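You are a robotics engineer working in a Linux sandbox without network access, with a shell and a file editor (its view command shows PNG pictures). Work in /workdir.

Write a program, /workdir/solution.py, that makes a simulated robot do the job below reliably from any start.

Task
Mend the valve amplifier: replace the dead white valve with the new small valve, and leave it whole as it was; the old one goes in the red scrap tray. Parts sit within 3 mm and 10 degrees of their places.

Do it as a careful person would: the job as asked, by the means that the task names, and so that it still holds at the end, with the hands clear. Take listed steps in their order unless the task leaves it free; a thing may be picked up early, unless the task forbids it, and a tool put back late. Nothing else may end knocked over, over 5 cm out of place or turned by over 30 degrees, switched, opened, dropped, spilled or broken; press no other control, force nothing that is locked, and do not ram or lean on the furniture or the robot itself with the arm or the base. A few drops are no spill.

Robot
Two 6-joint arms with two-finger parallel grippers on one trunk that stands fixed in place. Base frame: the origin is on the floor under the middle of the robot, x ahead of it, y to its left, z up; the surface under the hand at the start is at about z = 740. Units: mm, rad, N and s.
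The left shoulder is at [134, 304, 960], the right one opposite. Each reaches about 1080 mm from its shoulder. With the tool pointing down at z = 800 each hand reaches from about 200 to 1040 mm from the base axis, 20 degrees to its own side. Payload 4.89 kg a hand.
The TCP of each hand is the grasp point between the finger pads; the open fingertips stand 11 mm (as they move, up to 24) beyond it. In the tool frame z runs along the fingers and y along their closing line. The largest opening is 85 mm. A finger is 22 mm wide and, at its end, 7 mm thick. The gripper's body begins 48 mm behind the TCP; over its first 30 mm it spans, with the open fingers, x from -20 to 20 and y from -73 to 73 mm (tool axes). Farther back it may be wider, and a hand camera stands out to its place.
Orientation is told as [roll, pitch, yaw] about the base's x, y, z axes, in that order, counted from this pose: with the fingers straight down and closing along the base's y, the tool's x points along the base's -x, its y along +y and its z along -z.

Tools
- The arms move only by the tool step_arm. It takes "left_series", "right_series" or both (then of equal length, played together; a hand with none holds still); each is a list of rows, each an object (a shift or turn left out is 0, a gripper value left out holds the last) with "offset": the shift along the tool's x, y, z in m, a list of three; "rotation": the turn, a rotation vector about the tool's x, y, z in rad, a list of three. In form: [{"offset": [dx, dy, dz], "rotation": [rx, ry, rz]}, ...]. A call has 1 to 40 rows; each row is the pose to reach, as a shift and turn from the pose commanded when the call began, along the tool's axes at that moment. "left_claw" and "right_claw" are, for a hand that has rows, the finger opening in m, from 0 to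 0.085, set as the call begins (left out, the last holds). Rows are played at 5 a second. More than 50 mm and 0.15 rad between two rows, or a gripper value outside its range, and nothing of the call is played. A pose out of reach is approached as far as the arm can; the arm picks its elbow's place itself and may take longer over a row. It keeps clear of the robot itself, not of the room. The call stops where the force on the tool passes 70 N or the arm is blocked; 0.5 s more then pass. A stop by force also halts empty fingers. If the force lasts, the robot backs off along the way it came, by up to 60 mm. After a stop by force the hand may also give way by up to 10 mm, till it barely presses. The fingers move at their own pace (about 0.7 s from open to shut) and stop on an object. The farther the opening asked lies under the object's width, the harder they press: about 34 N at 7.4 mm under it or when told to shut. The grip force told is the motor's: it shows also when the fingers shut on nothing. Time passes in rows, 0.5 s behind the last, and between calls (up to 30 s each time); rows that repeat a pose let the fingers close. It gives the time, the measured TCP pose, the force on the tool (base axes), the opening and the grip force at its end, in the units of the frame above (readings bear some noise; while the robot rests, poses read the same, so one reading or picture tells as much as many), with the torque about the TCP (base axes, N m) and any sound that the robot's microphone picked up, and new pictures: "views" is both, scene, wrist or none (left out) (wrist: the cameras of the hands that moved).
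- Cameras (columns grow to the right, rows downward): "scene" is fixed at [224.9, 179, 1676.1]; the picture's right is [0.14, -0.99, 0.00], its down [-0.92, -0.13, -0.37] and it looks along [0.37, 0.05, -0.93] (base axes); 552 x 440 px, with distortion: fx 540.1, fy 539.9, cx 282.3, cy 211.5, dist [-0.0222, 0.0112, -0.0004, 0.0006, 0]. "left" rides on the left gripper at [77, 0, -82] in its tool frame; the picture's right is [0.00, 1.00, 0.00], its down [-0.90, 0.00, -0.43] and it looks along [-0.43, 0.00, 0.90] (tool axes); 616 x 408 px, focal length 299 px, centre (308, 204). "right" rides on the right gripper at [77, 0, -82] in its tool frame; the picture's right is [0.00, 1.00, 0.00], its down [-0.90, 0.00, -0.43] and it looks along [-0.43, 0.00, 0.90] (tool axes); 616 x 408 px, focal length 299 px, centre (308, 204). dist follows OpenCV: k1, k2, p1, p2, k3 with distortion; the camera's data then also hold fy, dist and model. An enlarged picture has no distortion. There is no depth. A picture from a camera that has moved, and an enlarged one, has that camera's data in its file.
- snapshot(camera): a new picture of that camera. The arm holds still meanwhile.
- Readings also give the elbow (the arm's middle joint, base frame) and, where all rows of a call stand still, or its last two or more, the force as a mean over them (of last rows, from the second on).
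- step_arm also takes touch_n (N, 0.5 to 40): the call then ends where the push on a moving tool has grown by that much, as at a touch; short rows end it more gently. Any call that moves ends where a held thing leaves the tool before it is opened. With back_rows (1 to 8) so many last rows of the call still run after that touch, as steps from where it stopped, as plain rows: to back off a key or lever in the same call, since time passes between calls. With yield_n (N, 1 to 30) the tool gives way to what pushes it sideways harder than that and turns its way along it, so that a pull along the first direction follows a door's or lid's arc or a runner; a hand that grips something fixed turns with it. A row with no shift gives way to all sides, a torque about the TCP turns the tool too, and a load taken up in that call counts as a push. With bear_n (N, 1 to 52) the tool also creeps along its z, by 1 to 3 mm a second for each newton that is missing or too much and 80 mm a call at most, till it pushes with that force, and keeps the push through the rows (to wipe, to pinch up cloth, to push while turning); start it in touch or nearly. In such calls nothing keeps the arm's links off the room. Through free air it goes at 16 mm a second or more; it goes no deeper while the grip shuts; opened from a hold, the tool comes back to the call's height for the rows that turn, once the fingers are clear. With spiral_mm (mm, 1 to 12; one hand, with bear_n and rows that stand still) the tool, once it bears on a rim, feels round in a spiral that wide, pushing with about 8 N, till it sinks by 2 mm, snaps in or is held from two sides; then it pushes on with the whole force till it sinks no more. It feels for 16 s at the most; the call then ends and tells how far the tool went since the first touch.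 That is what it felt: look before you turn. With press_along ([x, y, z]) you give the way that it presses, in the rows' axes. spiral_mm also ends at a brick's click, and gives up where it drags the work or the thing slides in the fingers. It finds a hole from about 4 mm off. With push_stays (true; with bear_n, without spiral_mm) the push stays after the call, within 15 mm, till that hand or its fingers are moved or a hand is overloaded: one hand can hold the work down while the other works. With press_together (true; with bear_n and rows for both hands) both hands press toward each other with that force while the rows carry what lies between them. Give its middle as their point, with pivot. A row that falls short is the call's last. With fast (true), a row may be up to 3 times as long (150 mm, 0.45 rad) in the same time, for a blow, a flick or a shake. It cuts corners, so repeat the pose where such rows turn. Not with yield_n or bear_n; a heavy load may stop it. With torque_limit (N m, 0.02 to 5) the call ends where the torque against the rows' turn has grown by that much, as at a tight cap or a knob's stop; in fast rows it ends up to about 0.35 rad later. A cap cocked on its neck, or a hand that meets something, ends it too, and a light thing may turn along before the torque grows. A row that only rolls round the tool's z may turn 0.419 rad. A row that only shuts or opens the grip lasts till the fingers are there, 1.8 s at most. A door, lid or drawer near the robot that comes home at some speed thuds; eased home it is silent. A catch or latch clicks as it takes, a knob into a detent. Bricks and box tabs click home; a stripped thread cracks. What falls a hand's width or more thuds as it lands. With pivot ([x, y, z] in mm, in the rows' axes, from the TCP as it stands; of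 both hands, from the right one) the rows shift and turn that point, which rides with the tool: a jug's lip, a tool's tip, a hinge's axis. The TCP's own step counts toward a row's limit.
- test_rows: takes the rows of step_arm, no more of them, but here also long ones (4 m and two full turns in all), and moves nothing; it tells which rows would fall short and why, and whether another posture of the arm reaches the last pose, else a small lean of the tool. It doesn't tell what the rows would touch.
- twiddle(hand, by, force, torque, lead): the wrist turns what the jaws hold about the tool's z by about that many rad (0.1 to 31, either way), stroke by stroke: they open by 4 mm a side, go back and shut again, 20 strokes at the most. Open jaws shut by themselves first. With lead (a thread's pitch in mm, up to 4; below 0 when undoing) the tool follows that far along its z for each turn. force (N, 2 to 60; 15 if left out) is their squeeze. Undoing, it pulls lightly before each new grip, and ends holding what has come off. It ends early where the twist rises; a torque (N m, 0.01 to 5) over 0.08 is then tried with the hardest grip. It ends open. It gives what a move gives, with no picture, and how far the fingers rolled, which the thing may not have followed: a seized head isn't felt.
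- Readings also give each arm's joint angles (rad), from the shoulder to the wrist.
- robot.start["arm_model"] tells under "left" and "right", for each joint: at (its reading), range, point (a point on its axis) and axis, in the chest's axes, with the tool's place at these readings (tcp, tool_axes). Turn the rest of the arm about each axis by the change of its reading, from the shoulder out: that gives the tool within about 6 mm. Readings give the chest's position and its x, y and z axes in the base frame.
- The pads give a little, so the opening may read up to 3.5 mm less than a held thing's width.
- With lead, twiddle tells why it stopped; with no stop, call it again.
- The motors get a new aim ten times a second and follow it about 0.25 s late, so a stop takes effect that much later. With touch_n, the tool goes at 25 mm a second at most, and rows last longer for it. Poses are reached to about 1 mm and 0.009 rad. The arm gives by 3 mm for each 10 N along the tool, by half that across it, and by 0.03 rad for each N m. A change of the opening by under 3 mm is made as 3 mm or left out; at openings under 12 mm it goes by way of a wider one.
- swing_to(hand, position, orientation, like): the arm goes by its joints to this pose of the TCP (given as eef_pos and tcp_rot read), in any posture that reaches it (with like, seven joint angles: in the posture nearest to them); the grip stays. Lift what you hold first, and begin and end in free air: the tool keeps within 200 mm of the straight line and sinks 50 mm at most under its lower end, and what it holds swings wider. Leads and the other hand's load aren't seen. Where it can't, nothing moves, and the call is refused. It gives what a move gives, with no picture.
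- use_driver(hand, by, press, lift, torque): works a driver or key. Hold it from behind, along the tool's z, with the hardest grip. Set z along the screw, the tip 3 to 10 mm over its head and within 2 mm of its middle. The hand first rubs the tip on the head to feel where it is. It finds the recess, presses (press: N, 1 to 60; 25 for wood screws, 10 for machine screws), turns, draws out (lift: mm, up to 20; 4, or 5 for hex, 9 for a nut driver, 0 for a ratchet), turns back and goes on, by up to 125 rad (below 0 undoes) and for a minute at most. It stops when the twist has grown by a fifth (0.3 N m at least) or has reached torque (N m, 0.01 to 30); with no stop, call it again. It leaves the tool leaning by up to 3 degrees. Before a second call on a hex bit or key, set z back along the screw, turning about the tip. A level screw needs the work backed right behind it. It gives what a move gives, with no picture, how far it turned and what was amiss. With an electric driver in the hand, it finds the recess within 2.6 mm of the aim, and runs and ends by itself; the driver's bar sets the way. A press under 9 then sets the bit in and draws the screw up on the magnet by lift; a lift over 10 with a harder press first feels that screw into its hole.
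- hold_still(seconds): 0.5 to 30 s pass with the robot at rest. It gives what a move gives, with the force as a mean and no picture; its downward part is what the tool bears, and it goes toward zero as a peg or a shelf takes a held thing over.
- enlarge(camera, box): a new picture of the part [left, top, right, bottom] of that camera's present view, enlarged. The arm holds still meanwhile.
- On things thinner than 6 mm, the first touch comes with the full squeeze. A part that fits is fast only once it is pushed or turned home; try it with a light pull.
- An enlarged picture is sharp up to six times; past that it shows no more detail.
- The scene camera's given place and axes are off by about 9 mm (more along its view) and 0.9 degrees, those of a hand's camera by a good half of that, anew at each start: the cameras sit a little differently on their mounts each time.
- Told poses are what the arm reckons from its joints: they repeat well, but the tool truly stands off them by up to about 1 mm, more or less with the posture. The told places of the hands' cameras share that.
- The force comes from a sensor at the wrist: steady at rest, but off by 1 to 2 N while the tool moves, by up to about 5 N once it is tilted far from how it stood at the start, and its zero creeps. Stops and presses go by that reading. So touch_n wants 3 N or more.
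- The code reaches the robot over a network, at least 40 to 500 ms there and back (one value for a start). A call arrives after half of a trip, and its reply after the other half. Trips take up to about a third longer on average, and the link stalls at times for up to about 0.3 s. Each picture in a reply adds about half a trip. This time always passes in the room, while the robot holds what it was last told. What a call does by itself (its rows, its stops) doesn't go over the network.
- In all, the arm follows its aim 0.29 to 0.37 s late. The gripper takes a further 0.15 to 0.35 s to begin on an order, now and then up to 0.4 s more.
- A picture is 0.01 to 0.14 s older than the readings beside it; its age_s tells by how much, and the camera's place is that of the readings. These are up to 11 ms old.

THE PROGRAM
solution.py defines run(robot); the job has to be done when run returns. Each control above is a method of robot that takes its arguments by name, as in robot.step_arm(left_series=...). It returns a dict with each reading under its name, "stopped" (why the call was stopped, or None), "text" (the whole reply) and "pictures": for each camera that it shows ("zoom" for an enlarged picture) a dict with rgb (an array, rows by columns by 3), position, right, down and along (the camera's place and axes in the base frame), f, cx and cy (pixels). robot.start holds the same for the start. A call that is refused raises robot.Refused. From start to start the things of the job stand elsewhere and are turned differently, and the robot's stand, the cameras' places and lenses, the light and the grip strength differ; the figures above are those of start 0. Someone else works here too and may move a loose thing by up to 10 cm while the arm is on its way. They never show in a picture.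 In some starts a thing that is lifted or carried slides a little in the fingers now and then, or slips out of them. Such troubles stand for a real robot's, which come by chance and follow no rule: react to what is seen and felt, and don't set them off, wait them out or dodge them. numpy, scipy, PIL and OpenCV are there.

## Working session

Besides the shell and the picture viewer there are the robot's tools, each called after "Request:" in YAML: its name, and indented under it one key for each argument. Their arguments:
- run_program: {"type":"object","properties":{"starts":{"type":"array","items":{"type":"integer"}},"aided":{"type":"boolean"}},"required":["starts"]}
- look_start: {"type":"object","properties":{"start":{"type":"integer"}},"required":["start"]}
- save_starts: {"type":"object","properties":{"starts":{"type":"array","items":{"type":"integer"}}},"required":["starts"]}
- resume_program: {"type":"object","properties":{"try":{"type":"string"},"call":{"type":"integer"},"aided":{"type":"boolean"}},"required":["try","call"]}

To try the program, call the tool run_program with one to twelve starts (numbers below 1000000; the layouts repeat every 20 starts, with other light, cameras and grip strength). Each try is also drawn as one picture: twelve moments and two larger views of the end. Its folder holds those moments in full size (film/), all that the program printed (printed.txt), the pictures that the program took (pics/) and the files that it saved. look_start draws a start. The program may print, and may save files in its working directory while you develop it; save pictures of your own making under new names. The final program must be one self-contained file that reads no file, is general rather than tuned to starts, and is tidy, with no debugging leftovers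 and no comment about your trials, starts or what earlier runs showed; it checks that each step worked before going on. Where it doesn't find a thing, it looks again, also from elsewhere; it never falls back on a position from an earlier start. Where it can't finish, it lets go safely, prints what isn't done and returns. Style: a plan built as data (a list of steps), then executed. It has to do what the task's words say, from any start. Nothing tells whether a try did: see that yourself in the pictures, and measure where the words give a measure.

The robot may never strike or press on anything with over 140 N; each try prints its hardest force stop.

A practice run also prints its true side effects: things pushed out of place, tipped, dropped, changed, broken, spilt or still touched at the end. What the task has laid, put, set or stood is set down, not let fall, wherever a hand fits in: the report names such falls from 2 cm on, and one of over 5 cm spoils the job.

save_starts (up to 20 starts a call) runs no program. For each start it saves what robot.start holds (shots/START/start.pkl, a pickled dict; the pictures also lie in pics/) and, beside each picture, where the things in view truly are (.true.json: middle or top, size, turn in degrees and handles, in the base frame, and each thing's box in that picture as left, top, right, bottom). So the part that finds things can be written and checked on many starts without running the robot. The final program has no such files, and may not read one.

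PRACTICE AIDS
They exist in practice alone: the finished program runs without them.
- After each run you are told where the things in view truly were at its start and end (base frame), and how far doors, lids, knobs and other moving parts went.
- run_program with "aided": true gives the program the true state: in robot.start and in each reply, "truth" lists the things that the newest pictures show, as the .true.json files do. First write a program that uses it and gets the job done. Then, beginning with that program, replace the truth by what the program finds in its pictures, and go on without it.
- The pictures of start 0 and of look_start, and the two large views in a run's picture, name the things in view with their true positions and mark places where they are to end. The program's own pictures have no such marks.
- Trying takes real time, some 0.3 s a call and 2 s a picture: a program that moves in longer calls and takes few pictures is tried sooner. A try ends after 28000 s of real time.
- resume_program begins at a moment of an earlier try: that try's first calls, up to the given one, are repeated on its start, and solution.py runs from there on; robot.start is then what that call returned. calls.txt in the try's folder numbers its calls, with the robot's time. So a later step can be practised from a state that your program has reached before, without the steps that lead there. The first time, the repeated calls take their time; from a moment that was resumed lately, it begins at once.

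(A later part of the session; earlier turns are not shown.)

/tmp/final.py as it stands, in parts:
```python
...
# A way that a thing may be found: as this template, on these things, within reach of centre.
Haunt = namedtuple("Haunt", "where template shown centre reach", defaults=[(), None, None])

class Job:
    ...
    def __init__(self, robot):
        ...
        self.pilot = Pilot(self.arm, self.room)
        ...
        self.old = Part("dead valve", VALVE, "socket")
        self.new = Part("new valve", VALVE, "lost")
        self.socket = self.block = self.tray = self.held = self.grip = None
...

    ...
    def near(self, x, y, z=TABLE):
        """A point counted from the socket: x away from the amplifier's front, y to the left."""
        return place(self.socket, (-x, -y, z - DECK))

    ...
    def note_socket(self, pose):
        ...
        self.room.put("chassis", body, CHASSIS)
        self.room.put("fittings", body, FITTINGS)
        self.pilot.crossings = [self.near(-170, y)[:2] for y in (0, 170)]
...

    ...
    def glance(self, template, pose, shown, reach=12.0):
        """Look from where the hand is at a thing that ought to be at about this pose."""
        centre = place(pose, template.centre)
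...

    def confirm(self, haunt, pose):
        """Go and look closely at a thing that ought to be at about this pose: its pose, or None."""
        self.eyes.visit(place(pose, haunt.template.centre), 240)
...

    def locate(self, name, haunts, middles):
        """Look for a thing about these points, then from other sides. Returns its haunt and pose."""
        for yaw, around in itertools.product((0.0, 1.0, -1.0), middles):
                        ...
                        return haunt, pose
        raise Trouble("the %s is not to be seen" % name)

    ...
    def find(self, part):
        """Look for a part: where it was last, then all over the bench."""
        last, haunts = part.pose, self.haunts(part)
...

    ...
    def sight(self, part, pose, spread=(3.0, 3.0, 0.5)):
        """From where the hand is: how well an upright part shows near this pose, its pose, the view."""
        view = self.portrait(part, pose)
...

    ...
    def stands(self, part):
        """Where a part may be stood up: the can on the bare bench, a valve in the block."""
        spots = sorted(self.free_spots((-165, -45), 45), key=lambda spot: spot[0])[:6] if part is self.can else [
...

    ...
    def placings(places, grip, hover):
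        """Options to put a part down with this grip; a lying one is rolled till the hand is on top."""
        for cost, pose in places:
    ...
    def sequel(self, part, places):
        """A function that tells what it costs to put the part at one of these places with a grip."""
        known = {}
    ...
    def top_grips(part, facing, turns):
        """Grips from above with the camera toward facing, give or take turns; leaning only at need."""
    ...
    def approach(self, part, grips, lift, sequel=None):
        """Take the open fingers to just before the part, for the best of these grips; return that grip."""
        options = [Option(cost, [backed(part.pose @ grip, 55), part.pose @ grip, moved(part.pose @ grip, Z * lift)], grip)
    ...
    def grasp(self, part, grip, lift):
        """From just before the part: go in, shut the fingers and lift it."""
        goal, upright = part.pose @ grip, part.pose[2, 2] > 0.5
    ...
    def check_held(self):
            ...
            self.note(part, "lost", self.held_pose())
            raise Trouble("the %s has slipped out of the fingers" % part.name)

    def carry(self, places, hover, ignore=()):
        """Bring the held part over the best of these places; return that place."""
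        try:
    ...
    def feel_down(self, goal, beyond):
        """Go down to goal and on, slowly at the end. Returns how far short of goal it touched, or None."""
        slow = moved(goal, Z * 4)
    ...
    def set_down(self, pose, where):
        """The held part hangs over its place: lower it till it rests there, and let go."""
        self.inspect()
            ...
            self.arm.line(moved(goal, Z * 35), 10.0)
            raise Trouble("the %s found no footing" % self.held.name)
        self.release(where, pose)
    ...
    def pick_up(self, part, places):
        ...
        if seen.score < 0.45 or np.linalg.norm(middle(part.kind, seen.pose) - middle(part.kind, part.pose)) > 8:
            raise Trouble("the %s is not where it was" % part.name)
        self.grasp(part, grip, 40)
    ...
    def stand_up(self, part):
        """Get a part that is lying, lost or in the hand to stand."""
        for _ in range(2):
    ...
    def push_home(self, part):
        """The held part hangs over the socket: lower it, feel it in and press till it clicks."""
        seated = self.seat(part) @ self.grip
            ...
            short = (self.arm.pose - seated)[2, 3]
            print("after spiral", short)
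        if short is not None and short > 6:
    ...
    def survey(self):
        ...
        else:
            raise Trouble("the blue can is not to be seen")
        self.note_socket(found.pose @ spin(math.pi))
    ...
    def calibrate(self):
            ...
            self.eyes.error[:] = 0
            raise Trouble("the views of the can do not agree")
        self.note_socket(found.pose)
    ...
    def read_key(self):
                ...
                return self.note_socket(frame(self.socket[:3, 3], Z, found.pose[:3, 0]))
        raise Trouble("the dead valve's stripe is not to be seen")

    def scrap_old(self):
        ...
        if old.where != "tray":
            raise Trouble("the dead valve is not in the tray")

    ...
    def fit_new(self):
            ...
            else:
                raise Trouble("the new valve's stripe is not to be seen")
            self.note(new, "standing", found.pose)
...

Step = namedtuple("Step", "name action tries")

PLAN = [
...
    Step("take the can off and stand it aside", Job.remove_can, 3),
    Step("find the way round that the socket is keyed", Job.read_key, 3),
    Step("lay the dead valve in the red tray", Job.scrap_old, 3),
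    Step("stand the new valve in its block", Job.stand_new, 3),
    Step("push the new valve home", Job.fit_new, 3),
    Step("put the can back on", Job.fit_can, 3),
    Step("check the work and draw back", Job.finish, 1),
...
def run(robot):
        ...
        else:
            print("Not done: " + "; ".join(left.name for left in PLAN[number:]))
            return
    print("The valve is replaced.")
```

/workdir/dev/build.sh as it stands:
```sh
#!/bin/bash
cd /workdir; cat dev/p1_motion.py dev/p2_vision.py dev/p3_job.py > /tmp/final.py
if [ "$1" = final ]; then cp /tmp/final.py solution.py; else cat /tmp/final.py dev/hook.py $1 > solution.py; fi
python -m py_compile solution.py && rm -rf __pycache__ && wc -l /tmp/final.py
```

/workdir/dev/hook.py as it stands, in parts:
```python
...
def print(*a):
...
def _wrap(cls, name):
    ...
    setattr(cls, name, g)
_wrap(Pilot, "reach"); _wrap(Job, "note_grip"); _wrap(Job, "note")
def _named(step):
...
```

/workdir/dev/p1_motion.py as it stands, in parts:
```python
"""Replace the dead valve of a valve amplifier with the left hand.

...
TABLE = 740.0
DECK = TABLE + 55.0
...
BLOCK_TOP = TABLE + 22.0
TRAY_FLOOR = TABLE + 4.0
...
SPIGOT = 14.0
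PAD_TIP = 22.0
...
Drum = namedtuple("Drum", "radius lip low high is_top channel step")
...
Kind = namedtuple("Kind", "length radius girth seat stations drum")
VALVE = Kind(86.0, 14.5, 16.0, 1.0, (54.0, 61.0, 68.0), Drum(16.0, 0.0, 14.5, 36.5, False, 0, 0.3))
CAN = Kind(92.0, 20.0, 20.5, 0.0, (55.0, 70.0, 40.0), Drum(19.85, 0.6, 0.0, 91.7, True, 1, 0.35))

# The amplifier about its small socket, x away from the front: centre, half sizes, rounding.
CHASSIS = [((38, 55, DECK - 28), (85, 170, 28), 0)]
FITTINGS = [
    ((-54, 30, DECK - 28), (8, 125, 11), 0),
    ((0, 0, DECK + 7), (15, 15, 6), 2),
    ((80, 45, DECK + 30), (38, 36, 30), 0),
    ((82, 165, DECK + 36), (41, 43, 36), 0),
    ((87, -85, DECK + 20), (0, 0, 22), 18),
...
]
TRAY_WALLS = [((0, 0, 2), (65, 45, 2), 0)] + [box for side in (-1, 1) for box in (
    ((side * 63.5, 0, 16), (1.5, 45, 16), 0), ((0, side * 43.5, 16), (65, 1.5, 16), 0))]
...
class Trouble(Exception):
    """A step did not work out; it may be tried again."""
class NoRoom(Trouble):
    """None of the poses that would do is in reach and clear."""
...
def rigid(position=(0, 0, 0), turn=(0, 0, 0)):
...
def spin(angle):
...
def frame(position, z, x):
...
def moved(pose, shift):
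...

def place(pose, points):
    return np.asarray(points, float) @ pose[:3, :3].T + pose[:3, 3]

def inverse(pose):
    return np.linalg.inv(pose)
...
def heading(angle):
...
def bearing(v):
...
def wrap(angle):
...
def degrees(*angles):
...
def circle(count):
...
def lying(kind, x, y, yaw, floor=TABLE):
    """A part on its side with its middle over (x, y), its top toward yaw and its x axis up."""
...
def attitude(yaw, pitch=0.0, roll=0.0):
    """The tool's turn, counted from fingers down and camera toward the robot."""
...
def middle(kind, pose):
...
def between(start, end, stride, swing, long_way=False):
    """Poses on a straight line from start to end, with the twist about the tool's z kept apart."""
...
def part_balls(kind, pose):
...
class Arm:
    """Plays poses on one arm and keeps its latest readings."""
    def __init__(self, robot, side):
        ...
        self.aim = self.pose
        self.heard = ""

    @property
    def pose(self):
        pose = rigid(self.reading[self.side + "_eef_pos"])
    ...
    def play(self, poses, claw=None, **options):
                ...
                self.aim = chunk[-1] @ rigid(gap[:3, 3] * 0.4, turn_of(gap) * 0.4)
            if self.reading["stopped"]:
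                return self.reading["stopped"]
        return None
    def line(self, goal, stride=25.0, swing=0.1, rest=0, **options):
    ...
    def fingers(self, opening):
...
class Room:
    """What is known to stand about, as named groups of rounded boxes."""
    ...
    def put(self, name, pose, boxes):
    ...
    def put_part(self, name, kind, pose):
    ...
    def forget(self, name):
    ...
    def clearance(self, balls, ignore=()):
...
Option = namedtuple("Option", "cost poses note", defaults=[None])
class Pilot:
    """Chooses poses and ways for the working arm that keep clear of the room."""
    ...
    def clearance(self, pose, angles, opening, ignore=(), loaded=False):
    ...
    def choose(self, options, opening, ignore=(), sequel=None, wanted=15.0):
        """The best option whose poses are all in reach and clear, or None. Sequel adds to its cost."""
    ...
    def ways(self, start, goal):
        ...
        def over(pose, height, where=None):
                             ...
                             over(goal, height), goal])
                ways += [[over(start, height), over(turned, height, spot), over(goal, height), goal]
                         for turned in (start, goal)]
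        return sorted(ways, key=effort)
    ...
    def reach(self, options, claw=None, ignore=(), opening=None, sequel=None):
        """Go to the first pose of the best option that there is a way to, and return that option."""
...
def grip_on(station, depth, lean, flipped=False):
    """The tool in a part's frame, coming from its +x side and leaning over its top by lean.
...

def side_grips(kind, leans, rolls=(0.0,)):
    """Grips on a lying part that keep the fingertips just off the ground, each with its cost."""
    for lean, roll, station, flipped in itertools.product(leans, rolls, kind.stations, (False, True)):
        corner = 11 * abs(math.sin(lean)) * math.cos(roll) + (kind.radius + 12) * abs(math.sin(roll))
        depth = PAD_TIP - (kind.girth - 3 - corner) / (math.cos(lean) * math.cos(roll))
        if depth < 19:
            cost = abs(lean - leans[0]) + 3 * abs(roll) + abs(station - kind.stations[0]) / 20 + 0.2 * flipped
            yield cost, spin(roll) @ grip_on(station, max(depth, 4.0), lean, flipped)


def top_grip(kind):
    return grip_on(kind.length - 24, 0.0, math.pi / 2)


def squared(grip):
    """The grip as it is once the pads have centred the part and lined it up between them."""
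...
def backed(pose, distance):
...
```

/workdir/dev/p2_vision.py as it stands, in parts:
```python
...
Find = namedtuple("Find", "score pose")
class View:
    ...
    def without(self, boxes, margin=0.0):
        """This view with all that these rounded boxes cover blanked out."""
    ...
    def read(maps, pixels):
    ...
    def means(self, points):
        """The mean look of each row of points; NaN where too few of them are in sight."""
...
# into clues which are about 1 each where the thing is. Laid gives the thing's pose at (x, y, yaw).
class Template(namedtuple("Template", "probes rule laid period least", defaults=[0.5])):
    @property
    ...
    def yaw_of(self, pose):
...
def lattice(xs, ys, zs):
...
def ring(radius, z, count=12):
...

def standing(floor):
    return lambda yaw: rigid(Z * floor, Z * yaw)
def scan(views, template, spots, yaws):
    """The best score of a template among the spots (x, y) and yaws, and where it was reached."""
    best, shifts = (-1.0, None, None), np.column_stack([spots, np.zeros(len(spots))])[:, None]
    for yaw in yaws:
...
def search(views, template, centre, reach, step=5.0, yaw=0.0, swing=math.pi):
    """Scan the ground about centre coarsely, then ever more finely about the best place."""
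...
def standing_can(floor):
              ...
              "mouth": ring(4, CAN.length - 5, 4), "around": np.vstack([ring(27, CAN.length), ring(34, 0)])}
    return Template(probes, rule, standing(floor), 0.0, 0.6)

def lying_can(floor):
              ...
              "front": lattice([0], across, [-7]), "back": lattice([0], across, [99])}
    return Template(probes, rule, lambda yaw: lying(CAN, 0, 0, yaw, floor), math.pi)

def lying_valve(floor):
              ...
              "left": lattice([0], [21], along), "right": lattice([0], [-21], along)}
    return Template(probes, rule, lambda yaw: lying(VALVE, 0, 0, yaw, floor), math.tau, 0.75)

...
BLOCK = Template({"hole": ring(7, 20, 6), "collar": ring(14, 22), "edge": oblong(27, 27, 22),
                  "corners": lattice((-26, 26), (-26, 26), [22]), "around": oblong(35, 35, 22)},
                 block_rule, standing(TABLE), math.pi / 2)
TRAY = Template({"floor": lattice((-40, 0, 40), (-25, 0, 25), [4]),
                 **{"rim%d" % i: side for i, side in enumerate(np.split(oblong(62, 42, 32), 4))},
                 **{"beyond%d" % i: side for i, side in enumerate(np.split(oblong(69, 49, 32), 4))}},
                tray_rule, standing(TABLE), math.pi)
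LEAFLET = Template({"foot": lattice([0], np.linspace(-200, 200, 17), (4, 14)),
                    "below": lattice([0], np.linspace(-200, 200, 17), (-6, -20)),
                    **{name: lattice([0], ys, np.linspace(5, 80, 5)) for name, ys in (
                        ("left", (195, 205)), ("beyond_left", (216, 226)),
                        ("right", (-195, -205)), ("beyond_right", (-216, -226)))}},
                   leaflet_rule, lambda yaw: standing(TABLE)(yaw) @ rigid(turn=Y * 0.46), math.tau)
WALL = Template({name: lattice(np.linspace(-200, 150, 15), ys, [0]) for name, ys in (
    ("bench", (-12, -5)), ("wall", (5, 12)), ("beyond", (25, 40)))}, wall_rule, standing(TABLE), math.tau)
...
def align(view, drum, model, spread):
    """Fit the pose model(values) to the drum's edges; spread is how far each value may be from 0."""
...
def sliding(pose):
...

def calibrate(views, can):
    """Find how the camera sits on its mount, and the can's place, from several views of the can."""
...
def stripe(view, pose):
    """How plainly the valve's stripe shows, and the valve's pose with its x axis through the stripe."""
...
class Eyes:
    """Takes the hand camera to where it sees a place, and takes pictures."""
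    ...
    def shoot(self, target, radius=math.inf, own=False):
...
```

```bash
cd /workdir && cp -r dev /tmp/dev_bak1 && python - <<'E'
import re
p=open('dev/p1_motion.py').read()
def sub(s,a,b):
    assert s.count(a)==1,(s.count(a),a)
    return s.replace(a,b)
p=sub(p,'''CAN = Kind(92.0, 20.0, 20.5, 0.0, (55.0, 70.0, 40.0), Drum(19.85, 0.6, 0.0, 91.7, True, 1, 0.35))
''','''CAN = Kind(92.0, 20.0, 20.5, 0.0, (55.0, 70.0, 40.0), Drum(19.85, 0.6, 0.0, 91.7, True, 1, 0.35))
HOLE = Drum(11.4, 0.0, 22.0, 22.0, True, 0, 0.6)
''')
p=sub(p,'''TRAY_WALLS = ''','''PEDALS = [((230, -560, TABLE + 45), (90, 270, 45), 0)]
TRAY_WALLS = ''')
p=sub(p,'''        self.heard = ""

''','''        self.heard = ""
        self.watch = None

''')
p=sub(p,'''            if self.reading["stopped"]:
                return self.reading["stopped"]''','''            if self.watch:
                self.watch()
            if self.reading["stopped"]:
                return self.reading["stopped"]''')
p=sub(p,'''def side_grips(kind, leans, rolls=(0.0,)):
    """Grips on a lying part that keep the fingertips just off the ground, each with its cost."""
    for lean, roll, station, flipped in itertools.product(leans, rolls, kind.stations, (False, True)):
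        corner = 11 * abs(math.sin(lean)) * math.cos(roll) + (kind.radius + 12) * abs(math.sin(roll))
        depth = PAD_TIP - (kind.girth - 3 - corner) / (math.cos(lean) * math.cos(roll))
        if depth < 19:
            cost = abs(lean - leans[0]) + 3 * abs(roll) + abs(station - kind.stations[0]) / 20 + 0.2 * flipped
            yield cost, spin(roll) @ grip_on(station, max(depth, 4.0), lean, flipped)
''','''def side_grips(kind, leans, rolls=(0.0,), skews=(0.0,)):
    """Grips on a lying part that keep the fingertips just off the ground, each with its cost.

    A grip is rolled about the part's axis and skewed about the upright; the part follows a skew.
    """
    for lean, roll, skew, station, flipped in itertools.product(leans, rolls, skews, kind.stations, (False, True)):
        corner = 11 * abs(math.sin(lean)) * math.cos(roll) + (kind.radius + 12) * abs(math.sin(roll))
        depth = PAD_TIP - (kind.girth - 3 - corner) / (math.cos(lean) * math.cos(roll))
        if depth < 19:
            cost = abs(lean - leans[0]) + 3 * abs(roll) + 4 * abs(skew) + abs(station - kind.stations[0]) / 20
            grip = spin(roll) @ grip_on(station, max(depth, 4.0), lean, flipped)
            yield cost + 0.2 * flipped, turned(grip, Z * station, X * skew)
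''')
p=sub(p,'''def place(pose, points):''','''def turned(pose, pivot, turn):
    return rigid(pivot, turn) @ moved(pose, -pivot)


def place(pose, points):''')
p=sub(p,'''                ways += [[over(start, height), over(turned, height, spot), over(goal, height), goal]
                         for turned in (start, goal)]''','''                ways += [[over(start, height), over(end, height, spot), over(goal, height), goal]
                         for end in (start, goal)]''')
p=sub(p,'''def top_grip(kind):
    return grip_on(kind.length - 24, 0.0, math.pi / 2)
''','''def top_grips(kind, facing, turns):
    """Grips from above with the camera toward facing, give or take turns; they lean only at need."""
    for turn, lean in itertools.product(turns, degrees(0, 4, -4, 8, -8, 12, -12, 16, -16)):
        yield abs(turn) + 6 * abs(lean), spin(facing + turn) @ grip_on(kind.length - 24, 0.0, math.pi / 2 + lean)
''')
open('dev/p1_motion.py','w').write(p)

v=open('dev/p2_vision.py').read()
v=sub(v,'''class Template(namedtuple("Template", "probes rule laid period least", defaults=[0.5])):''','''class Template(namedtuple("Template", "probes rule laid period least drum", defaults=[0.5, None])):''')
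v=sub(v,'''best, shifts = (-1.0, None, None),''','''best, shifts = (-math.inf, None, None),''')
v=sub(v,'standing(floor), 0.0, 0.6)','standing(floor), 0.0, 0.6, CAN.drum)')
v=sub(v,'lying(CAN, 0, 0, yaw, floor), math.pi)','lying(CAN, 0, 0, yaw, floor), math.pi, 0.5, CAN.drum)')
v=sub(v,'floor), math.tau, 0.75)','floor), math.tau, 0.75, VALVE.drum)')
v=sub(v,'block_rule, standing(TABLE), math.pi / 2)','block_rule, standing(TABLE), math.pi / 2, 0.5, HOLE)')
v=sub(v,'''def calibrate(views, can):''','''def pinpoint(view, template, pose, reach):
    """Search closely for a thing about this pose, either way round, and let its edges decide and refine."""
    centre, yaw, best, most = place(pose, template.centre), template.yaw_of(pose), None, -math.inf
    for way in (0, math.pi) if template.period > math.pi else (0,):
        found = search([view], template, centre, reach, 3, yaw + way, 0.3 if reach < 20 else math.pi / 2)
        edges = Find(0.0, None)
        if template.drum:
            pivot = place(found.pose, Z * (template.drum.low + template.drum.high) / 2)
            edges = align(view, template.drum, lambda v: moved(turned(found.pose, pivot, Z * v[2]), v * [1, 1, 0]),
                          (4, 4, 0.1))
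        if found.score + 0.3 * edges.score > most:
            most = found.score + 0.3 * edges.score
            best = Find(found.score, edges.pose if edges.score > 0.55 else found.pose)
    return best


def calibrate(views, can):''')
open('dev/p2_vision.py','w').write(v)
E
cat > dev/p3_job.py <<'E'


# ------------------------------------------------------------------------------------- the job

@dataclass(eq=False)
class Part:
    name: str
    kind: Kind
    where: str  # "socket", "loose" (in it, not home), "standing", "lying", "tray", "hand" or "lost"
    pose: np.ndarray = None

    @property
    def gape(self):
        return 2 * self.kind.girth + 16


# A way that a thing may be found: as this template, on these things, within reach of centre.
Haunt = namedtuple("Haunt", "where template shown centre reach", defaults=[(), None, None])


class Bench:
    """What is known of the bench, and the looks that keep it up to date."""

    def __init__(self, robot):
        self.arm, self.room = Arm(robot, "left"), Room()
        self.pilot = Pilot(self.arm, self.room)
        self.eyes = Eyes(self.pilot)
        self.can = Part("can", CAN, "socket")
        self.old = Part("dead valve", VALVE, "socket")
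        self.new = Part("new valve", VALVE, "lost")
        self.socket = self.block = self.tray = self.held = self.grip = None
        self.overviews = []

    # ---- bookkeeping

    def near(self, x, y, z=TABLE):
        """A point counted from the socket: x away from the amplifier's front, y to the left."""
        return place(self.socket, (-x, -y, z - DECK))

    def seat(self, part):
        return moved(self.socket, Z * part.kind.seat)

    def perch(self):
        """Where a valve's foot is when it stands in the block."""
        return rigid((*self.block[:2, 3], BLOCK_TOP - SPIGOT))

    def held_pose(self):
        return self.arm.pose @ inverse(self.grip)

    def note(self, part, where, pose=None):
        part.where, part.pose = where, part.pose if pose is None else pose
        self.room.forget(part.name)
        if where not in ("hand", "lost"):
            self.room.put_part(part.name, part.kind, part.pose)
        if self.held is part and where != "hand":
            self.held, self.pilot.load = None, np.zeros((0, 4))

    def note_grip(self, part, grip):
        self.note(part, "hand")
        self.held, self.grip, self.pilot.load = part, grip, part_balls(part.kind, inverse(grip))

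    def note_socket(self, pose):
        self.socket = frame((*pose[:2, 3], DECK), Z, pose[:3, 0])
        body = moved(self.socket, -Z * DECK) @ spin(math.pi)
        for name, boxes in (("chassis", CHASSIS), ("fittings", FITTINGS), ("pedals", PEDALS)):
            self.room.put(name, body, boxes)
        self.pilot.crossings = [self.near(-170, y)[:2] for y in (0, 170)]
        for part in (self.can, self.old):
            if part.where == "socket":
                self.note(part, "socket", self.seat(part))

    def note_block(self, pose):
        self.block = pose
        self.room.put("block", pose, [((0, 0, 11), (30, 30, 11), 0)])

    def note_tray(self, pose):
        self.tray = pose
        self.room.put("tray", pose, TRAY_WALLS)

    def lose(self, part, trouble):
        """Give a part up as lost. Till it is found it may stand anywhere about its last place."""
        self.note(part, "lost", self.held_pose() if self.held is part else None)
        x, y, z = middle(part.kind, part.pose)
        self.room.put("unseen", rigid((x, y, TABLE)), [((0, 0, 0), (25, 25, min(z + 45, DECK + 95) - TABLE), 0)])
        return Trouble("the %s %s" % (part.name, trouble))

    # ---- looking

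    def masked(self, view, shown=()):
        return view.without(self.room.boxes(("table", "trunk", "wall", "unseen", *shown)), 3.0)

    def glance(self, template, pose, shown, reach=12.0):
        """Look from where the hand is at a thing that ought to be at about this pose."""
        view = self.eyes.shoot(place(pose, template.centre), template.size + reach + 10)
        return pinpoint(self.masked(view, shown), template, pose, reach)

    def confirm(self, haunt, pose):
        """Go and look closely at a thing that ought to be at about this pose: its pose, or None."""
        with contextlib.suppress(NoRoom):
            self.eyes.visit(place(pose, haunt.template.centre), 240)
            found = self.glance(haunt.template, pose, haunt.shown, 42.0)
            return found.pose if found.score > haunt.template.least else None

    def locate(self, name, haunts, middles):
        """Look for a thing about these points, then from other sides. Returns its haunt and pose."""
        for yaw, around in itertools.product((0.0, 1.0, -1.0), middles):
            with contextlib.suppress(NoRoom):
                self.eyes.visit(around, 300 if self.held else 400, yaw)
                view, finds = self.eyes.shoot(around), []
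                for haunt in haunts:
                    seen = self.masked(view, haunt.shown)
                    for _ in range(2):
                        found = search([seen], haunt.template, *(haunt[3:] if haunt.reach else (around, 220)))
                        finds.append((haunt.template.least - found.score, haunt, found.pose))
                        seen = seen.without([(found.pose @ rigid(haunt.template.centre), np.zeros(3), 30)])
                for doubt, haunt, pose in sorted(finds, key=lambda find: find[0])[:3]:
                    pose = self.confirm(haunt, pose) if doubt < 0.08 else None
                    if pose is not None:
                        return haunt, pose
        raise Trouble("the %s is not to be seen" % name)

    def refind(self, name, haunt, last, usual):
        self.room.forget(name)
        pose = None if last is None else self.confirm(haunt, last)
        return pose if pose is not None else self.locate(name, [haunt], [usual if last is None else last[:3, 3]])[1]

    def find_block(self):
        self.note_block(self.refind("block", Haunt("", BLOCK), self.block, self.near(20, 300)))

    def find_tray(self):
        self.note_tray(self.refind("tray", Haunt("", TRAY, [self.old.name]), self.tray, self.near(20, -190)))

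    def haunts(self, part):
        deck = (["chassis"], self.near(38, 55), (85, 170))
        if part is self.can:
            shown = (["chassis", "fittings", self.old.name, self.new.name], *deck[1:])
            return [Haunt("standing", standing_can(TABLE)), Haunt("standing", standing_can(DECK), *shown),
                    Haunt("lying", lying_can(TABLE)), Haunt("lying", lying_can(DECK), *deck)]
        tray = [Haunt("tray", lying_valve(TRAY_FLOOR), ["tray"], self.tray[:3, 3], 50)] if part is self.old else []
        return tray + [Haunt("lying", lying_valve(TABLE)), Haunt("lying", lying_valve(DECK), *deck)]

    def find(self, part):
        """Look for a part: where it was last, then all over the bench."""
        was = part.where
        self.note(part, "lost")
        where, pose = self.find_in_holder(part) or self.find_on_bench(part, was)
        if where == "standing" and apart(pose, self.socket) < 8:
            where = "loose"
        self.note(part, where, pose)
        self.room.forget("unseen")

    def find_in_holder(self, part):
        """Look for a valve that was last upright in or over the socket or the block."""
        if part.kind is VALVE and part.pose is not None and part.pose[2, 2] > 0.8:
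            for foot, sides, play in ((self.seat(part), (180, 250, 110), (0.7, 0.7, 5)),
                                      (self.perch(), (270, 190, 340), (3, 3, 0.3))):
                if apart(part.pose, foot) < 30:
                    self.room.put_part("unseen", VALVE, foot)
                    found = self.study(part, foot, sides, play)
                    return found and ("standing", found.pose)
        return None

    def find_on_bench(self, part, was):
        last, haunts = part.pose, self.haunts(part)
        for haunt in haunts:
            if haunt.where == was and abs(haunt.template.laid(0)[2, 3] - last[2, 3]) < 10:
                pose = self.confirm(haunt, last)
                if pose is not None:
                    return haunt.where, pose
        middles = [self.near(0, 280), self.near(-120, 40), self.near(60, -130)]
        if last is not None:
            middles.insert(0, np.r_[middle(part.kind, last)[:2], TABLE])
        haunt, pose = self.locate(part.name, haunts, middles)
        return haunt.where, pose

    def portrait(self, part, pose, own=False):
        drum = part.kind.drum
        return self.eyes.shoot(place(pose, Z * (drum.low + drum.high) / 2), (drum.high - drum.low) * 0.6 + 22, own)

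    def sight(self, part, pose, play=(3.0, 3.0, 0.5)):
        """From where the hand is: how well an upright part shows near this pose, its pose, the view."""
        view = self.portrait(part, pose)
        finds = [align(view, part.kind.drum, sliding(moved(pose, Z * rise)), play) for rise in (0, 2 * play[2])]
        return (*max(finds, key=lambda find: find.score - 0.01 * find.pose[2, 3]), view)

    def study(self, valve, foot, sides, play):
        """Look at an upright valve from these bearings till its stripe shows. None if there is no valve.

        The pose found has its x axis through the stripe, or else, with no score, to the side not seen.
        """
        unseen, at = np.zeros(3), None
        for side in degrees(*sides):
            with contextlib.suppress(NoRoom):
                self.eyes.visit(place(foot, Z * 25), 170, wrap(side - math.pi), -0.25)
                score, pose, view = self.sight(valve, foot, play)
                if score > 0.5:
                    found = stripe(view, pose)
                    if found.score > 0.5:
                        return found
                    unseen, at = unseen + heading(bearing((pose - view.pose)[:3, 3])), pose[:3, 3]
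        return None if at is None else Find(0.0, frame(at, Z, unseen))

    def inspect(self, play=(1.5, 0.4, 5.0, 0.04), slid=True):
        """Measure how the held part sits in the fingers, in which it may have slid or swung."""
        part, tool, inside = self.held, self.arm.pose, inverse(self.grip)
        view, best = self.portrait(part, self.held_pose(), True), Find(0.3, None)
        shifts = np.column_stack([np.cross(Y, inside[:3, 2]), Y, inside[:3, 2]])
        for swing in degrees(0, 8, -8, 18, -18, 30, -30) if slid else [0]:
            for slide in (0, -7, 7, -14, -21) if slid else [0]:
                found = align(view, part.kind.drum, lambda v: tool @ rigid(
                    shifts @ (v[:3] + Z * slide), Y * (swing + v[3])) @ inside, play)
                if found.score > best.score + 0.08:
                    best = found
            if best.score > 0.65:
                break
        if best.pose is not None:
            self.note_grip(part, inverse(best.pose) @ tool)
        return view

    def free_spots(self, wish, radius):
        """The best few bare places on the bench before the amplifier, with their costs."""
        spots = []
        for x, y in itertools.product(range(-120, -211, -30), range(-135, 331, 45)):
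            spot = self.near(x, y)
            probes = (spot + lattice(*[np.linspace(-radius, radius, 7)] * 2, [0]))[None]
            bare = any(view.means(probes).grain[0] < 0.02 for view in self.overviews)
            if self.room.clearance(np.array([[*spot, radius]]), ("table",)) > 0:
                spots.append((math.hypot(x - wish[0], y - wish[1]) / 100 + 3 * (not bare), spot))
        return sorted(spots, key=lambda spot: spot[0])[:6]


class Handler(Bench):
    """Picks parts up, carries them and puts them down."""

    def __init__(self, robot):
        super().__init__(robot)
        self.arm.watch = self.check_held

    def check_held(self):
        part = self.held
        if part and self.arm.opening < 2 * part.kind.radius - 5:
            trouble = self.lose(part, "has slipped out of the fingers")
            self.arm.line(moved(self.arm.aim, Z * 50), claw=part.gape)
            raise trouble

    # ---- places, as lists of (cost, pose)

    def stands(self, part):
        """Where a part may be stood up: the can on the bare bench, a valve in the block."""
        spots = self.free_spots((-165, -45), 45) if part is self.can else [(0.0, self.perch()[:3, 3])]
        return [(cost, rigid(spot, Z * yaw)) for cost, spot in spots for yaw in circle(24)]

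    def beds(self):
        """Where the dead valve may be laid in the tray, best with its top toward the robot."""
        yaws = [(abs(turn), bearing(self.tray[:3, 0]) + half + turn)
                for half in (0, math.pi) for turn in degrees(0, 12, -12, 24, -24)]
        return [(cost + 0.3 * (1 + math.cos(yaw)), lying(VALVE, *self.tray[:2, 3], yaw, TRAY_FLOOR))
                for cost, yaw in yaws]

    def rests(self, part):
        """Where a part may be laid to take it better, best with its top toward the robot."""
        return [(cost + abs(yaw - math.pi), lying(part.kind, *spot[:2], yaw))
                for cost, spot in self.free_spots((-150, 130), 65) for yaw in circle(12)]

    @staticmethod
    def placings(places, grip, hover, sag=0.0):
        """Options to put a part down with this grip; a lying one is rolled till the hand is on top."""
        for cost, pose in places:
            if pose[2, 2] < 0.5:
                pose, sag = pose @ spin(-bearing(-grip[:3, 2])), 0.0
            goal = pose @ grip
            yield Option(cost, [moved(goal, Z * hover), moved(goal, -Z * sag), backed(goal, 55)], pose)

    def sequel(self, part, places):
        """A function that tells what it costs to put the part at one of these places with a grip."""
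        known = {}

        def cost(grip):
            key = (round(grip[2, 0], 1), round(grip[2, 2], 1), round(grip[2, 3] / 4))
            if key not in known:
                best = self.pilot.choose(self.placings(places, grip, 40, 7.0), part.gape - 6, (part.name,))
                known[key] = best.cost if best else math.inf
            return known[key]

        return cost

    # ---- picking up

    def approach(self, part, grips, lift, sequel=None, wider=0.0):
        """Take the open fingers to just before the part, for the best of these grips; return that grip."""
        goals = [(cost, part.pose @ grip, grip) for cost, grip in grips]
        options = [Option(cost, [backed(goal, 55), goal, moved(goal, Z * lift)], grip) for cost, goal, grip in goals]
        inside = (self.old.name, self.new.name) if part is self.can and part.where != "lying" else ()
        return self.pilot.reach(options, part.gape + wider, (part.name, *inside), sequel=sequel).note

    def grasp(self, part, grip, lift):
        """From just before the part: go in, shut the fingers and lift it."""
        goal, upright = part.pose @ grip, part.pose[2, 2] > 0.5
        self.arm.line(backed(goal, 40), rest=1)
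        blocked = self.arm.line(goal, 5.0, touch_n=10)
        if not blocked:
            self.arm.fingers(2 * part.kind.radius - 10)
        if blocked or not 2 * part.kind.radius - 4 < self.arm.opening < 2 * part.kind.girth + 4:
            self.arm.fingers(max(part.gape, self.arm.opening))
            self.arm.line(backed(goal, 55), 10.0)
            raise self.lose(part, "did not come between the fingers")
        self.note_grip(part, squared(inverse(part.pose) @ self.arm.pose))
        self.inspect((2.0, 0.7, 0.4, 0.02) if upright else (0.7, 0.7, 3.0, 0.02), False)
        loose = moved(self.arm.aim, Z * 16)
        self.arm.play(between(self.arm.aim, loose, 2.5, 0.1) + between(loose, moved(self.arm.aim, Z * lift), 12, 0.1))

    def pick_up(self, part, places):
        """Pick a lying part up so that it can be put at one of these places; lay it better at need."""
        rolls, any_lean = degrees(0, 8, -8, 16, -16), degrees(0, 12, -12, 24, -24, 36, -36, 46, -46)
        choices = [(side_grips(part.kind, degrees(35, 45, 27, 19, 11), rolls), self.sequel(part, places), 0),
                   (side_grips(part.kind, any_lean, rolls), None, 0),
                   (side_grips(part.kind, any_lean, rolls[:3], degrees(15, -15, 25, -25)), None, 12)]
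        for grips, sequel, wider in choices:
            with contextlib.suppress(NoRoom):
                grip = self.approach(part, grips, 40, sequel, wider)
                break
        else:
            raise NoRoom("the hand has no room at the %s" % part.name)
        template = (lying_valve if part.kind is VALVE else lying_can)(part.pose[2, 3] - part.kind.girth)
        seen = self.glance(template, part.pose, (part.name, "chassis"))
        off = place(inverse(part.pose), middle(part.kind, seen.pose)) - Z * part.kind.length / 2
        if seen.score < 0.6 * template.least or abs(off[1]) > 6 or abs(off[2]) > 14:
            raise self.lose(part, "is not where it was")
        self.grasp(part, grip, 40)
        if not sequel:
            self.set_down(self.carry(self.rests(part), 35), "lying")

    def take(self, part, places):
        """Get a part that is lying about or lost into the hand, unless it is found to be well placed."""
        for _ in range(3):
            if part.where in ("lost", "lying"):
                self.find(part)
            if part.where == "lying":
                self.pick_up(part, places)

    def take_by_top(self, part):
        """Get a part into the fingers from above, with the camera on the side of its x axis."""
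        if part.where == "hand" and self.grip[2, 2] < -0.9:
            return
        self.stand_up(part)
        if part.kind is VALVE:
            self.find(part)
        if part.pose[2, 2] < 0.5:
            raise Trouble("the %s does not stand" % part.name)
        lift = 100 if part is self.can and part.where != "standing" else 30
        grip = self.approach(part, top_grips(part.kind, 0.0, degrees(0, 15, -15, 30, -30, 45, -45)), lift)
        score, pose, _ = self.sight(part, part.pose)
        if score < 0.35:
            raise self.lose(part, "is not where it was")
        if part is self.can:
            self.note(part, part.where, pose)
        self.grasp(part, grip, lift)

    # ---- putting down

    def carry(self, places, hover, ignore=()):
        """Bring the held part over the best of these places; return that place."""
        return self.pilot.reach(self.placings(places, self.grip, hover), None, ignore, self.held.gape - 6).note

    def deliver(self, places, hover):
        """Carry the held part; if it is held too awkwardly for these places, lay it down to take it anew."""
        try:
            return self.carry(places, hover)
        except NoRoom:
            self.set_down(self.carry(self.rests(self.held), 35), "lying")
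            raise

    def feel_down(self, goal, beyond):
        """Go down to goal and on, slowly at the end. Returns how far short of goal it touched, or None."""
        slow = moved(goal, Z * 4)
        rows = between(self.arm.aim, slow, 4.0, 0.05) + between(slow, moved(goal, -Z * beyond), 1.3, 0.05)
        return float((self.arm.pose - goal)[2, 3]) if self.arm.play(rows, touch_n=5) else None

    def press(self, force, poses, **options):
        self.arm.play(poses, bear_n=force, press_along=(-self.arm.aim[2, :3]).tolist(), **options)

    def feel_in(self, goal, beyond, spiral):
        """Like feel_down, but where the held part lands on a rim, feel round for the hole."""
        short = self.feel_down(goal, beyond)
        print("short", short)
        if short is not None and 6 < short < 20 and spiral:
            self.press(6, [self.arm.aim] * 3, spiral_mm=spiral)
            short = float((self.arm.pose - goal)[2, 3])
            print("after spiral", short)
        return short

    def set_down(self, pose, where):
        """The held part hangs over its place: lower it till it rests there, and let go."""
        part = self.held
        self.inspect()
        goal = pose @ self.grip
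        self.arm.line(moved(goal, Z * max(20.0, (self.arm.aim - goal)[2, 3])), rest=1)
        short = self.feel_in(goal, 12.0, 6 if part.kind is VALVE and where == "standing" else 0)
        if short is None or short > 8:
            self.arm.line(moved(self.arm.aim, Z * 25), 10.0)
            raise Trouble("the %s found no footing" % part.name)
        self.release(where, pose)

    def release(self, where, pose):
        part = self.held
        self.arm.fingers(part.gape - 6)
        self.note(part, where, pose)
        self.arm.line(backed(self.arm.aim, 55), 10.0, rest=1)

    def stand_up(self, part):
        """Get a part that is lying, lost or in the hand to stand."""
        self.take(part, self.stands(part))
        if part.where != "hand":
            return
        now = bearing(self.held_pose()[:3, 0])
        pose = self.deliver([(cost + 0.2 * abs(wrap(bearing(pose[:3, 0]) - now)), pose)
                             for cost, pose in self.stands(part)], 35)
        if part.kind is VALVE:
            self.check_place(BLOCK, self.block, "block", self.find_block)
        self.set_down(pose, "standing")
        score, pose, _ = self.sight(part, pose)
        if score < 0.35:
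            raise self.lose(part, "does not stand")
        if part is self.can:
            self.note(part, "standing", pose)

    def check_place(self, template, pose, name, find):
        """With the hand over the tray or the block, see that it is still there."""
        seen = self.glance(template, pose, [name])
        if seen.score < 0.3 or apart(seen.pose, pose) > 9:
            find()
            raise Trouble("the %s is not where it was" % name)

    def push_home(self, part):
        """The held part hangs over the socket: lower it, feel it in and press till it clicks."""
        seated, self.arm.heard = self.seat(part) @ self.grip, ""
        short = self.feel_in(seated, 5.0, 4)
        if short is not None and short > 6 and part.kind is VALVE:
            at = self.arm.aim
            self.press(6, [turned(at, self.socket[:3, 3], Z * turn) for turn in 0.16 * np.sin(circle(40))] + [at])
            short = (self.arm.pose - seated)[2, 3]
            print("after wiggle", short)
        for force in (30, 42) if short is None or short < 6 else ():
            self.press(force, [self.arm.aim] * 6)
            print("pushed", (self.arm.pose - seated)[2, 3], self.arm.heard)
            if self.clicked():
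                self.release("socket", self.seat(part))
                if self.clicked():
                    return
                self.note(part, "loose")
                raise Trouble("the %s has sprung out again" % part.name)
        self.arm.line(moved(seated, Z * 30), 4.0)
        raise Trouble("the %s does not go home" % part.name)

    def clicked(self):
        heard = self.arm.heard
        return max(heard.rfind("snap"), heard.rfind("click")) > heard.rfind("pop")

    def let_go(self):
        """Put whatever is in the hand on the bench, as gently as may be."""
        for places, where in ((self.stands, "standing"), (self.rests, "lying")):
            with contextlib.suppress(*self.mishaps):
                if self.held:
                    self.set_down(self.carry(places(self.held), 35), where)
        with contextlib.suppress(*self.mishaps):
            if self.held:
                self.feel_down(moved(self.arm.aim, -Z * 4), self.arm.aim[2, 3] - TABLE)
                self.release("lost", None)


class Job(Handler):
    """The steps of the repair. Each takes up from whatever state a failed try has left."""

    def __init__(self, robot):
        super().__init__(robot)
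        self.spare, self.mishaps = Arm(robot, "right"), (Trouble, robot.Refused)

    def survey(self):
        self.spare.line(moved(attitude(0), (420, -350, 1100)), 45, 0.14)
        self.room.put("unseen", np.eye(4), [((900, 200, TABLE), (600, 600, 265), 0)])
        for x, y in ((680, 170), (800, 170), (560, 170), (680, 0), (680, 300)):
            around = np.array([x, y, TABLE])
            self.eyes.visit(around, 470, pitch=0.25)
            self.overviews = [self.eyes.shoot(around)]
            found = search(self.overviews, standing_can(DECK), around, 280, 4)
            if found.score > 0.55:
                break
        else:
            raise Trouble("the blue can is not to be seen")
        self.note_socket(found.pose @ spin(math.pi))
        for x, y in ((90, -90), (40, 250)):
            self.eyes.visit(self.near(x, y), 430)
            self.overviews.append(self.eyes.shoot(self.near(x, y)))
        views = [self.masked(view) for view in self.overviews]
        wall = search(views[-1:], WALL, self.near(0, 500), (0, 220), 4, 0, 0.1)
        leaflet = search(views, LEAFLET, self.near(220, 60), (100, 200), 8, 0, 0.3)
        if wall.score > 0.4:
            self.room.put("wall", wall.pose, [((0, 500, 0), (2000, 500, 2000), 0)])
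        self.room.put("leaflet", leaflet.pose, [((10, 0, 148), (12, 214, 152), 0)])
        self.room.forget("unseen")

    def calibrate(self):
        views, target = [], self.near(0, 0, DECK + 60)
        for yaw, pitch, distance, aside in (
                (1.5, 0, 175, (0, 0)), (0.4, 0.1, 230, (0.65, -0.1)), (0, -0.1, 300, (0, -0.3)),
                (-0.4, 0.1, 230, (-0.65, -0.1)), (-1.5, 0, 175, (0, 0)), (0, 0, 175, (0, 0))):
            self.eyes.visit(target, distance, yaw, pitch, aside)
            views.append(self.eyes.shoot(target, 65))
        found = calibrate(views, self.seat(self.can))
        if found.score < 0.6:
            self.eyes.error[:] = 0
            raise Trouble("the views of the can do not agree")
        self.note_socket(found.pose)

    def find_things(self):
        right, left = self.overviews[-2:]
        block = search([self.masked(left)], BLOCK, self.near(0, 300), (250, 170))
        tray = search([self.masked(right)], TRAY, self.near(0, -190), (250, 150))
        self.note_block(block.pose) if block.score > BLOCK.least else self.find_block()
        self.note_tray(tray.pose) if tray.score > TRAY.least else self.find_tray()
        valve = search([self.masked(left)], lying_valve(TABLE), self.near(0, 250), (280, 220))
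        self.note(self.new, "lying", valve.pose) if valve.score > 0.8 else self.find(self.new)

    def remove_can(self):
        can = self.can
        if can.where == "lost":
            self.find(can)
        if can.where not in ("lying", "hand") and can.pose[2, 3] > TABLE + 20:
            self.take_by_top(can)
        self.stand_up(can)

    def read_key(self):
        found = self.study(self.old, self.seat(self.old), (180, 210, 150, 300, 60), (1, 1, 1))
        if not found or not found.score:
            raise Trouble("the dead valve's stripe is not to be seen")
        self.note_socket(frame(self.socket[:3, 3], Z, found.pose[:3, 0]))

    def scrap_old(self):
        old = self.old
        if old.where == "socket":
            self.find_tray()
        self.take(old, self.beds())
        if old.where in ("socket", "loose"):
            grips = [(cost + 0.2 * abs(wrap(yaw)), spin(yaw) @ grip) for yaw in circle(18)
                     for cost, grip in side_grips(VALVE, degrees(35, 28, 42, 20, 12))]
            self.grasp(old, self.approach(old, grips, 25, self.sequel(old, self.beds())), 25)
        if old.where == "hand":
            pose = self.deliver(self.beds(), 45)
            self.check_place(TRAY, self.tray, "tray", self.find_tray)
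            self.set_down(pose, "tray")
        self.find(old)
        if old.where != "tray":
            raise Trouble("the dead valve is not in the tray")

    def stand_new(self):
        if self.new.where != "hand" and self.new.where != "standing":
            self.find_block()
        self.stand_up(self.new)

    def fit_new(self):
        new = self.new
        self.take_by_top(new)
        self.carry([(0.0, self.seat(new))], 30)
        hover = moved(self.seat(new), Z * 20)
        for _ in range(3):
            found = stripe(self.inspect(), self.held_pose())
            if found.score < 0.35:
                self.stand_up(new)
                raise Trouble("the new valve's stripe is not to be seen")
            self.note_grip(new, inverse(found.pose) @ self.arm.pose)
            if np.abs(place(self.held_pose(), ring(16, 0)) - place(hover, ring(16, 0)))[:, :2].max() < 0.5:
                break
            self.carry([(0.0, self.seat(new))], 20)
        self.push_home(new)
        self.find(new)
        off = inverse(self.seat(new)) @ new.pose
        if np.linalg.norm(off[:3, 3]) > 4 or abs(bearing(off[:3, 0])) > math.radians(8):
            raise Trouble("the new valve does not sit in its place")
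        self.note(new, "socket", self.seat(new))

    def fit_can(self):
        can = self.can
        self.take_by_top(can)
        if apart(self.held_pose(), self.socket) > 8 or self.held_pose()[2, 3] > DECK + 80:
            self.carry([(0.0, self.seat(can))], 105, (self.new.name,))
            self.inspect()
            self.arm.line(moved(self.seat(can) @ self.grip, Z * 96), rest=1)
            if self.arm.line(moved(self.seat(can) @ self.grip, Z * 22), 5.0, rest=2, touch_n=6):
                self.arm.line(moved(self.arm.aim, Z * (DECK + 105 - self.held_pose()[2, 3])), 10.0)
                raise Trouble("the can does not go over the valve")
        self.inspect()
        self.arm.line(moved(self.seat(can) @ self.grip, Z * 20), rest=1)
        self.push_home(can)
        self.eyes.visit(self.near(0, 0, DECK + 60), 200, pitch=-0.2)
        score, pose, _ = self.sight(can, self.seat(can), (1, 1, 3))
        print("can", score, (pose - self.socket)[:3, 3])
        if score < 0.5 or np.linalg.norm((pose - self.socket)[:3, 3]) > 4:
            raise self.lose(can, "does not sit in its place")

    def draw_back(self):
        self.pilot.reach([Option(0, [moved(attitude(0), self.near(-100, y, DECK + 250))]) for y in (0, 60)])


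Step = namedtuple("Step", "name action tries")

PLAN = [
    Step("survey the bench", Job.survey, 3),
    Step("find the socket", Job.calibrate, 3),
    Step("find the tray, the block and the new valve", Job.find_things, 3),
    Step("take the can off and stand it aside", Job.remove_can, 6),
    Step("find the way round that the socket is keyed", Job.read_key, 2),
    Step("lay the dead valve in the red tray", Job.scrap_old, 6),
    Step("stand the new valve in its block", Job.stand_new, 6),
    Step("push the new valve home", Job.fit_new, 6),
    Step("put the can back on", Job.fit_can, 6),
    Step("see that the dead valve is still in the tray", Job.scrap_old, 4),
    Step("draw the hand back", Job.draw_back, 2),
]


def run(robot):
    job = Job(robot)
    for number, step in enumerate(PLAN):
        for _ in range(step.tries):
            try:
                step.action(job)
                break
            except job.mishaps as mishap:
                print("%s: %s" % (step.name, mishap))
        else:
            job.let_go()
            print("Not done: " + "; ".join(left.name for left in PLAN[number:]))
            return
    print("The valve is replaced.")
E
python - <<'E'
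p=open('/workdir/dev/p1_motion.py').read()
p=p.replace('''def inverse(pose):''','''def apart(one, other):
    """How far two poses lie apart as seen from above."""
    return float(np.linalg.norm((one - other)[:2, 3]))


def inverse(pose):''')
open('/workdir/dev/p1_motion.py','w').write(p)
h=open('/workdir/dev/hook.py').read()
h=h.replace('_wrap(Job, "note_grip"); _wrap(Job, "note")','_wrap(Bench, "note_grip"); _wrap(Bench, "note")')
open('/workdir/dev/hook.py','w').write(h)
E
dev/build.sh
```

```text
1478 /tmp/final.py
```

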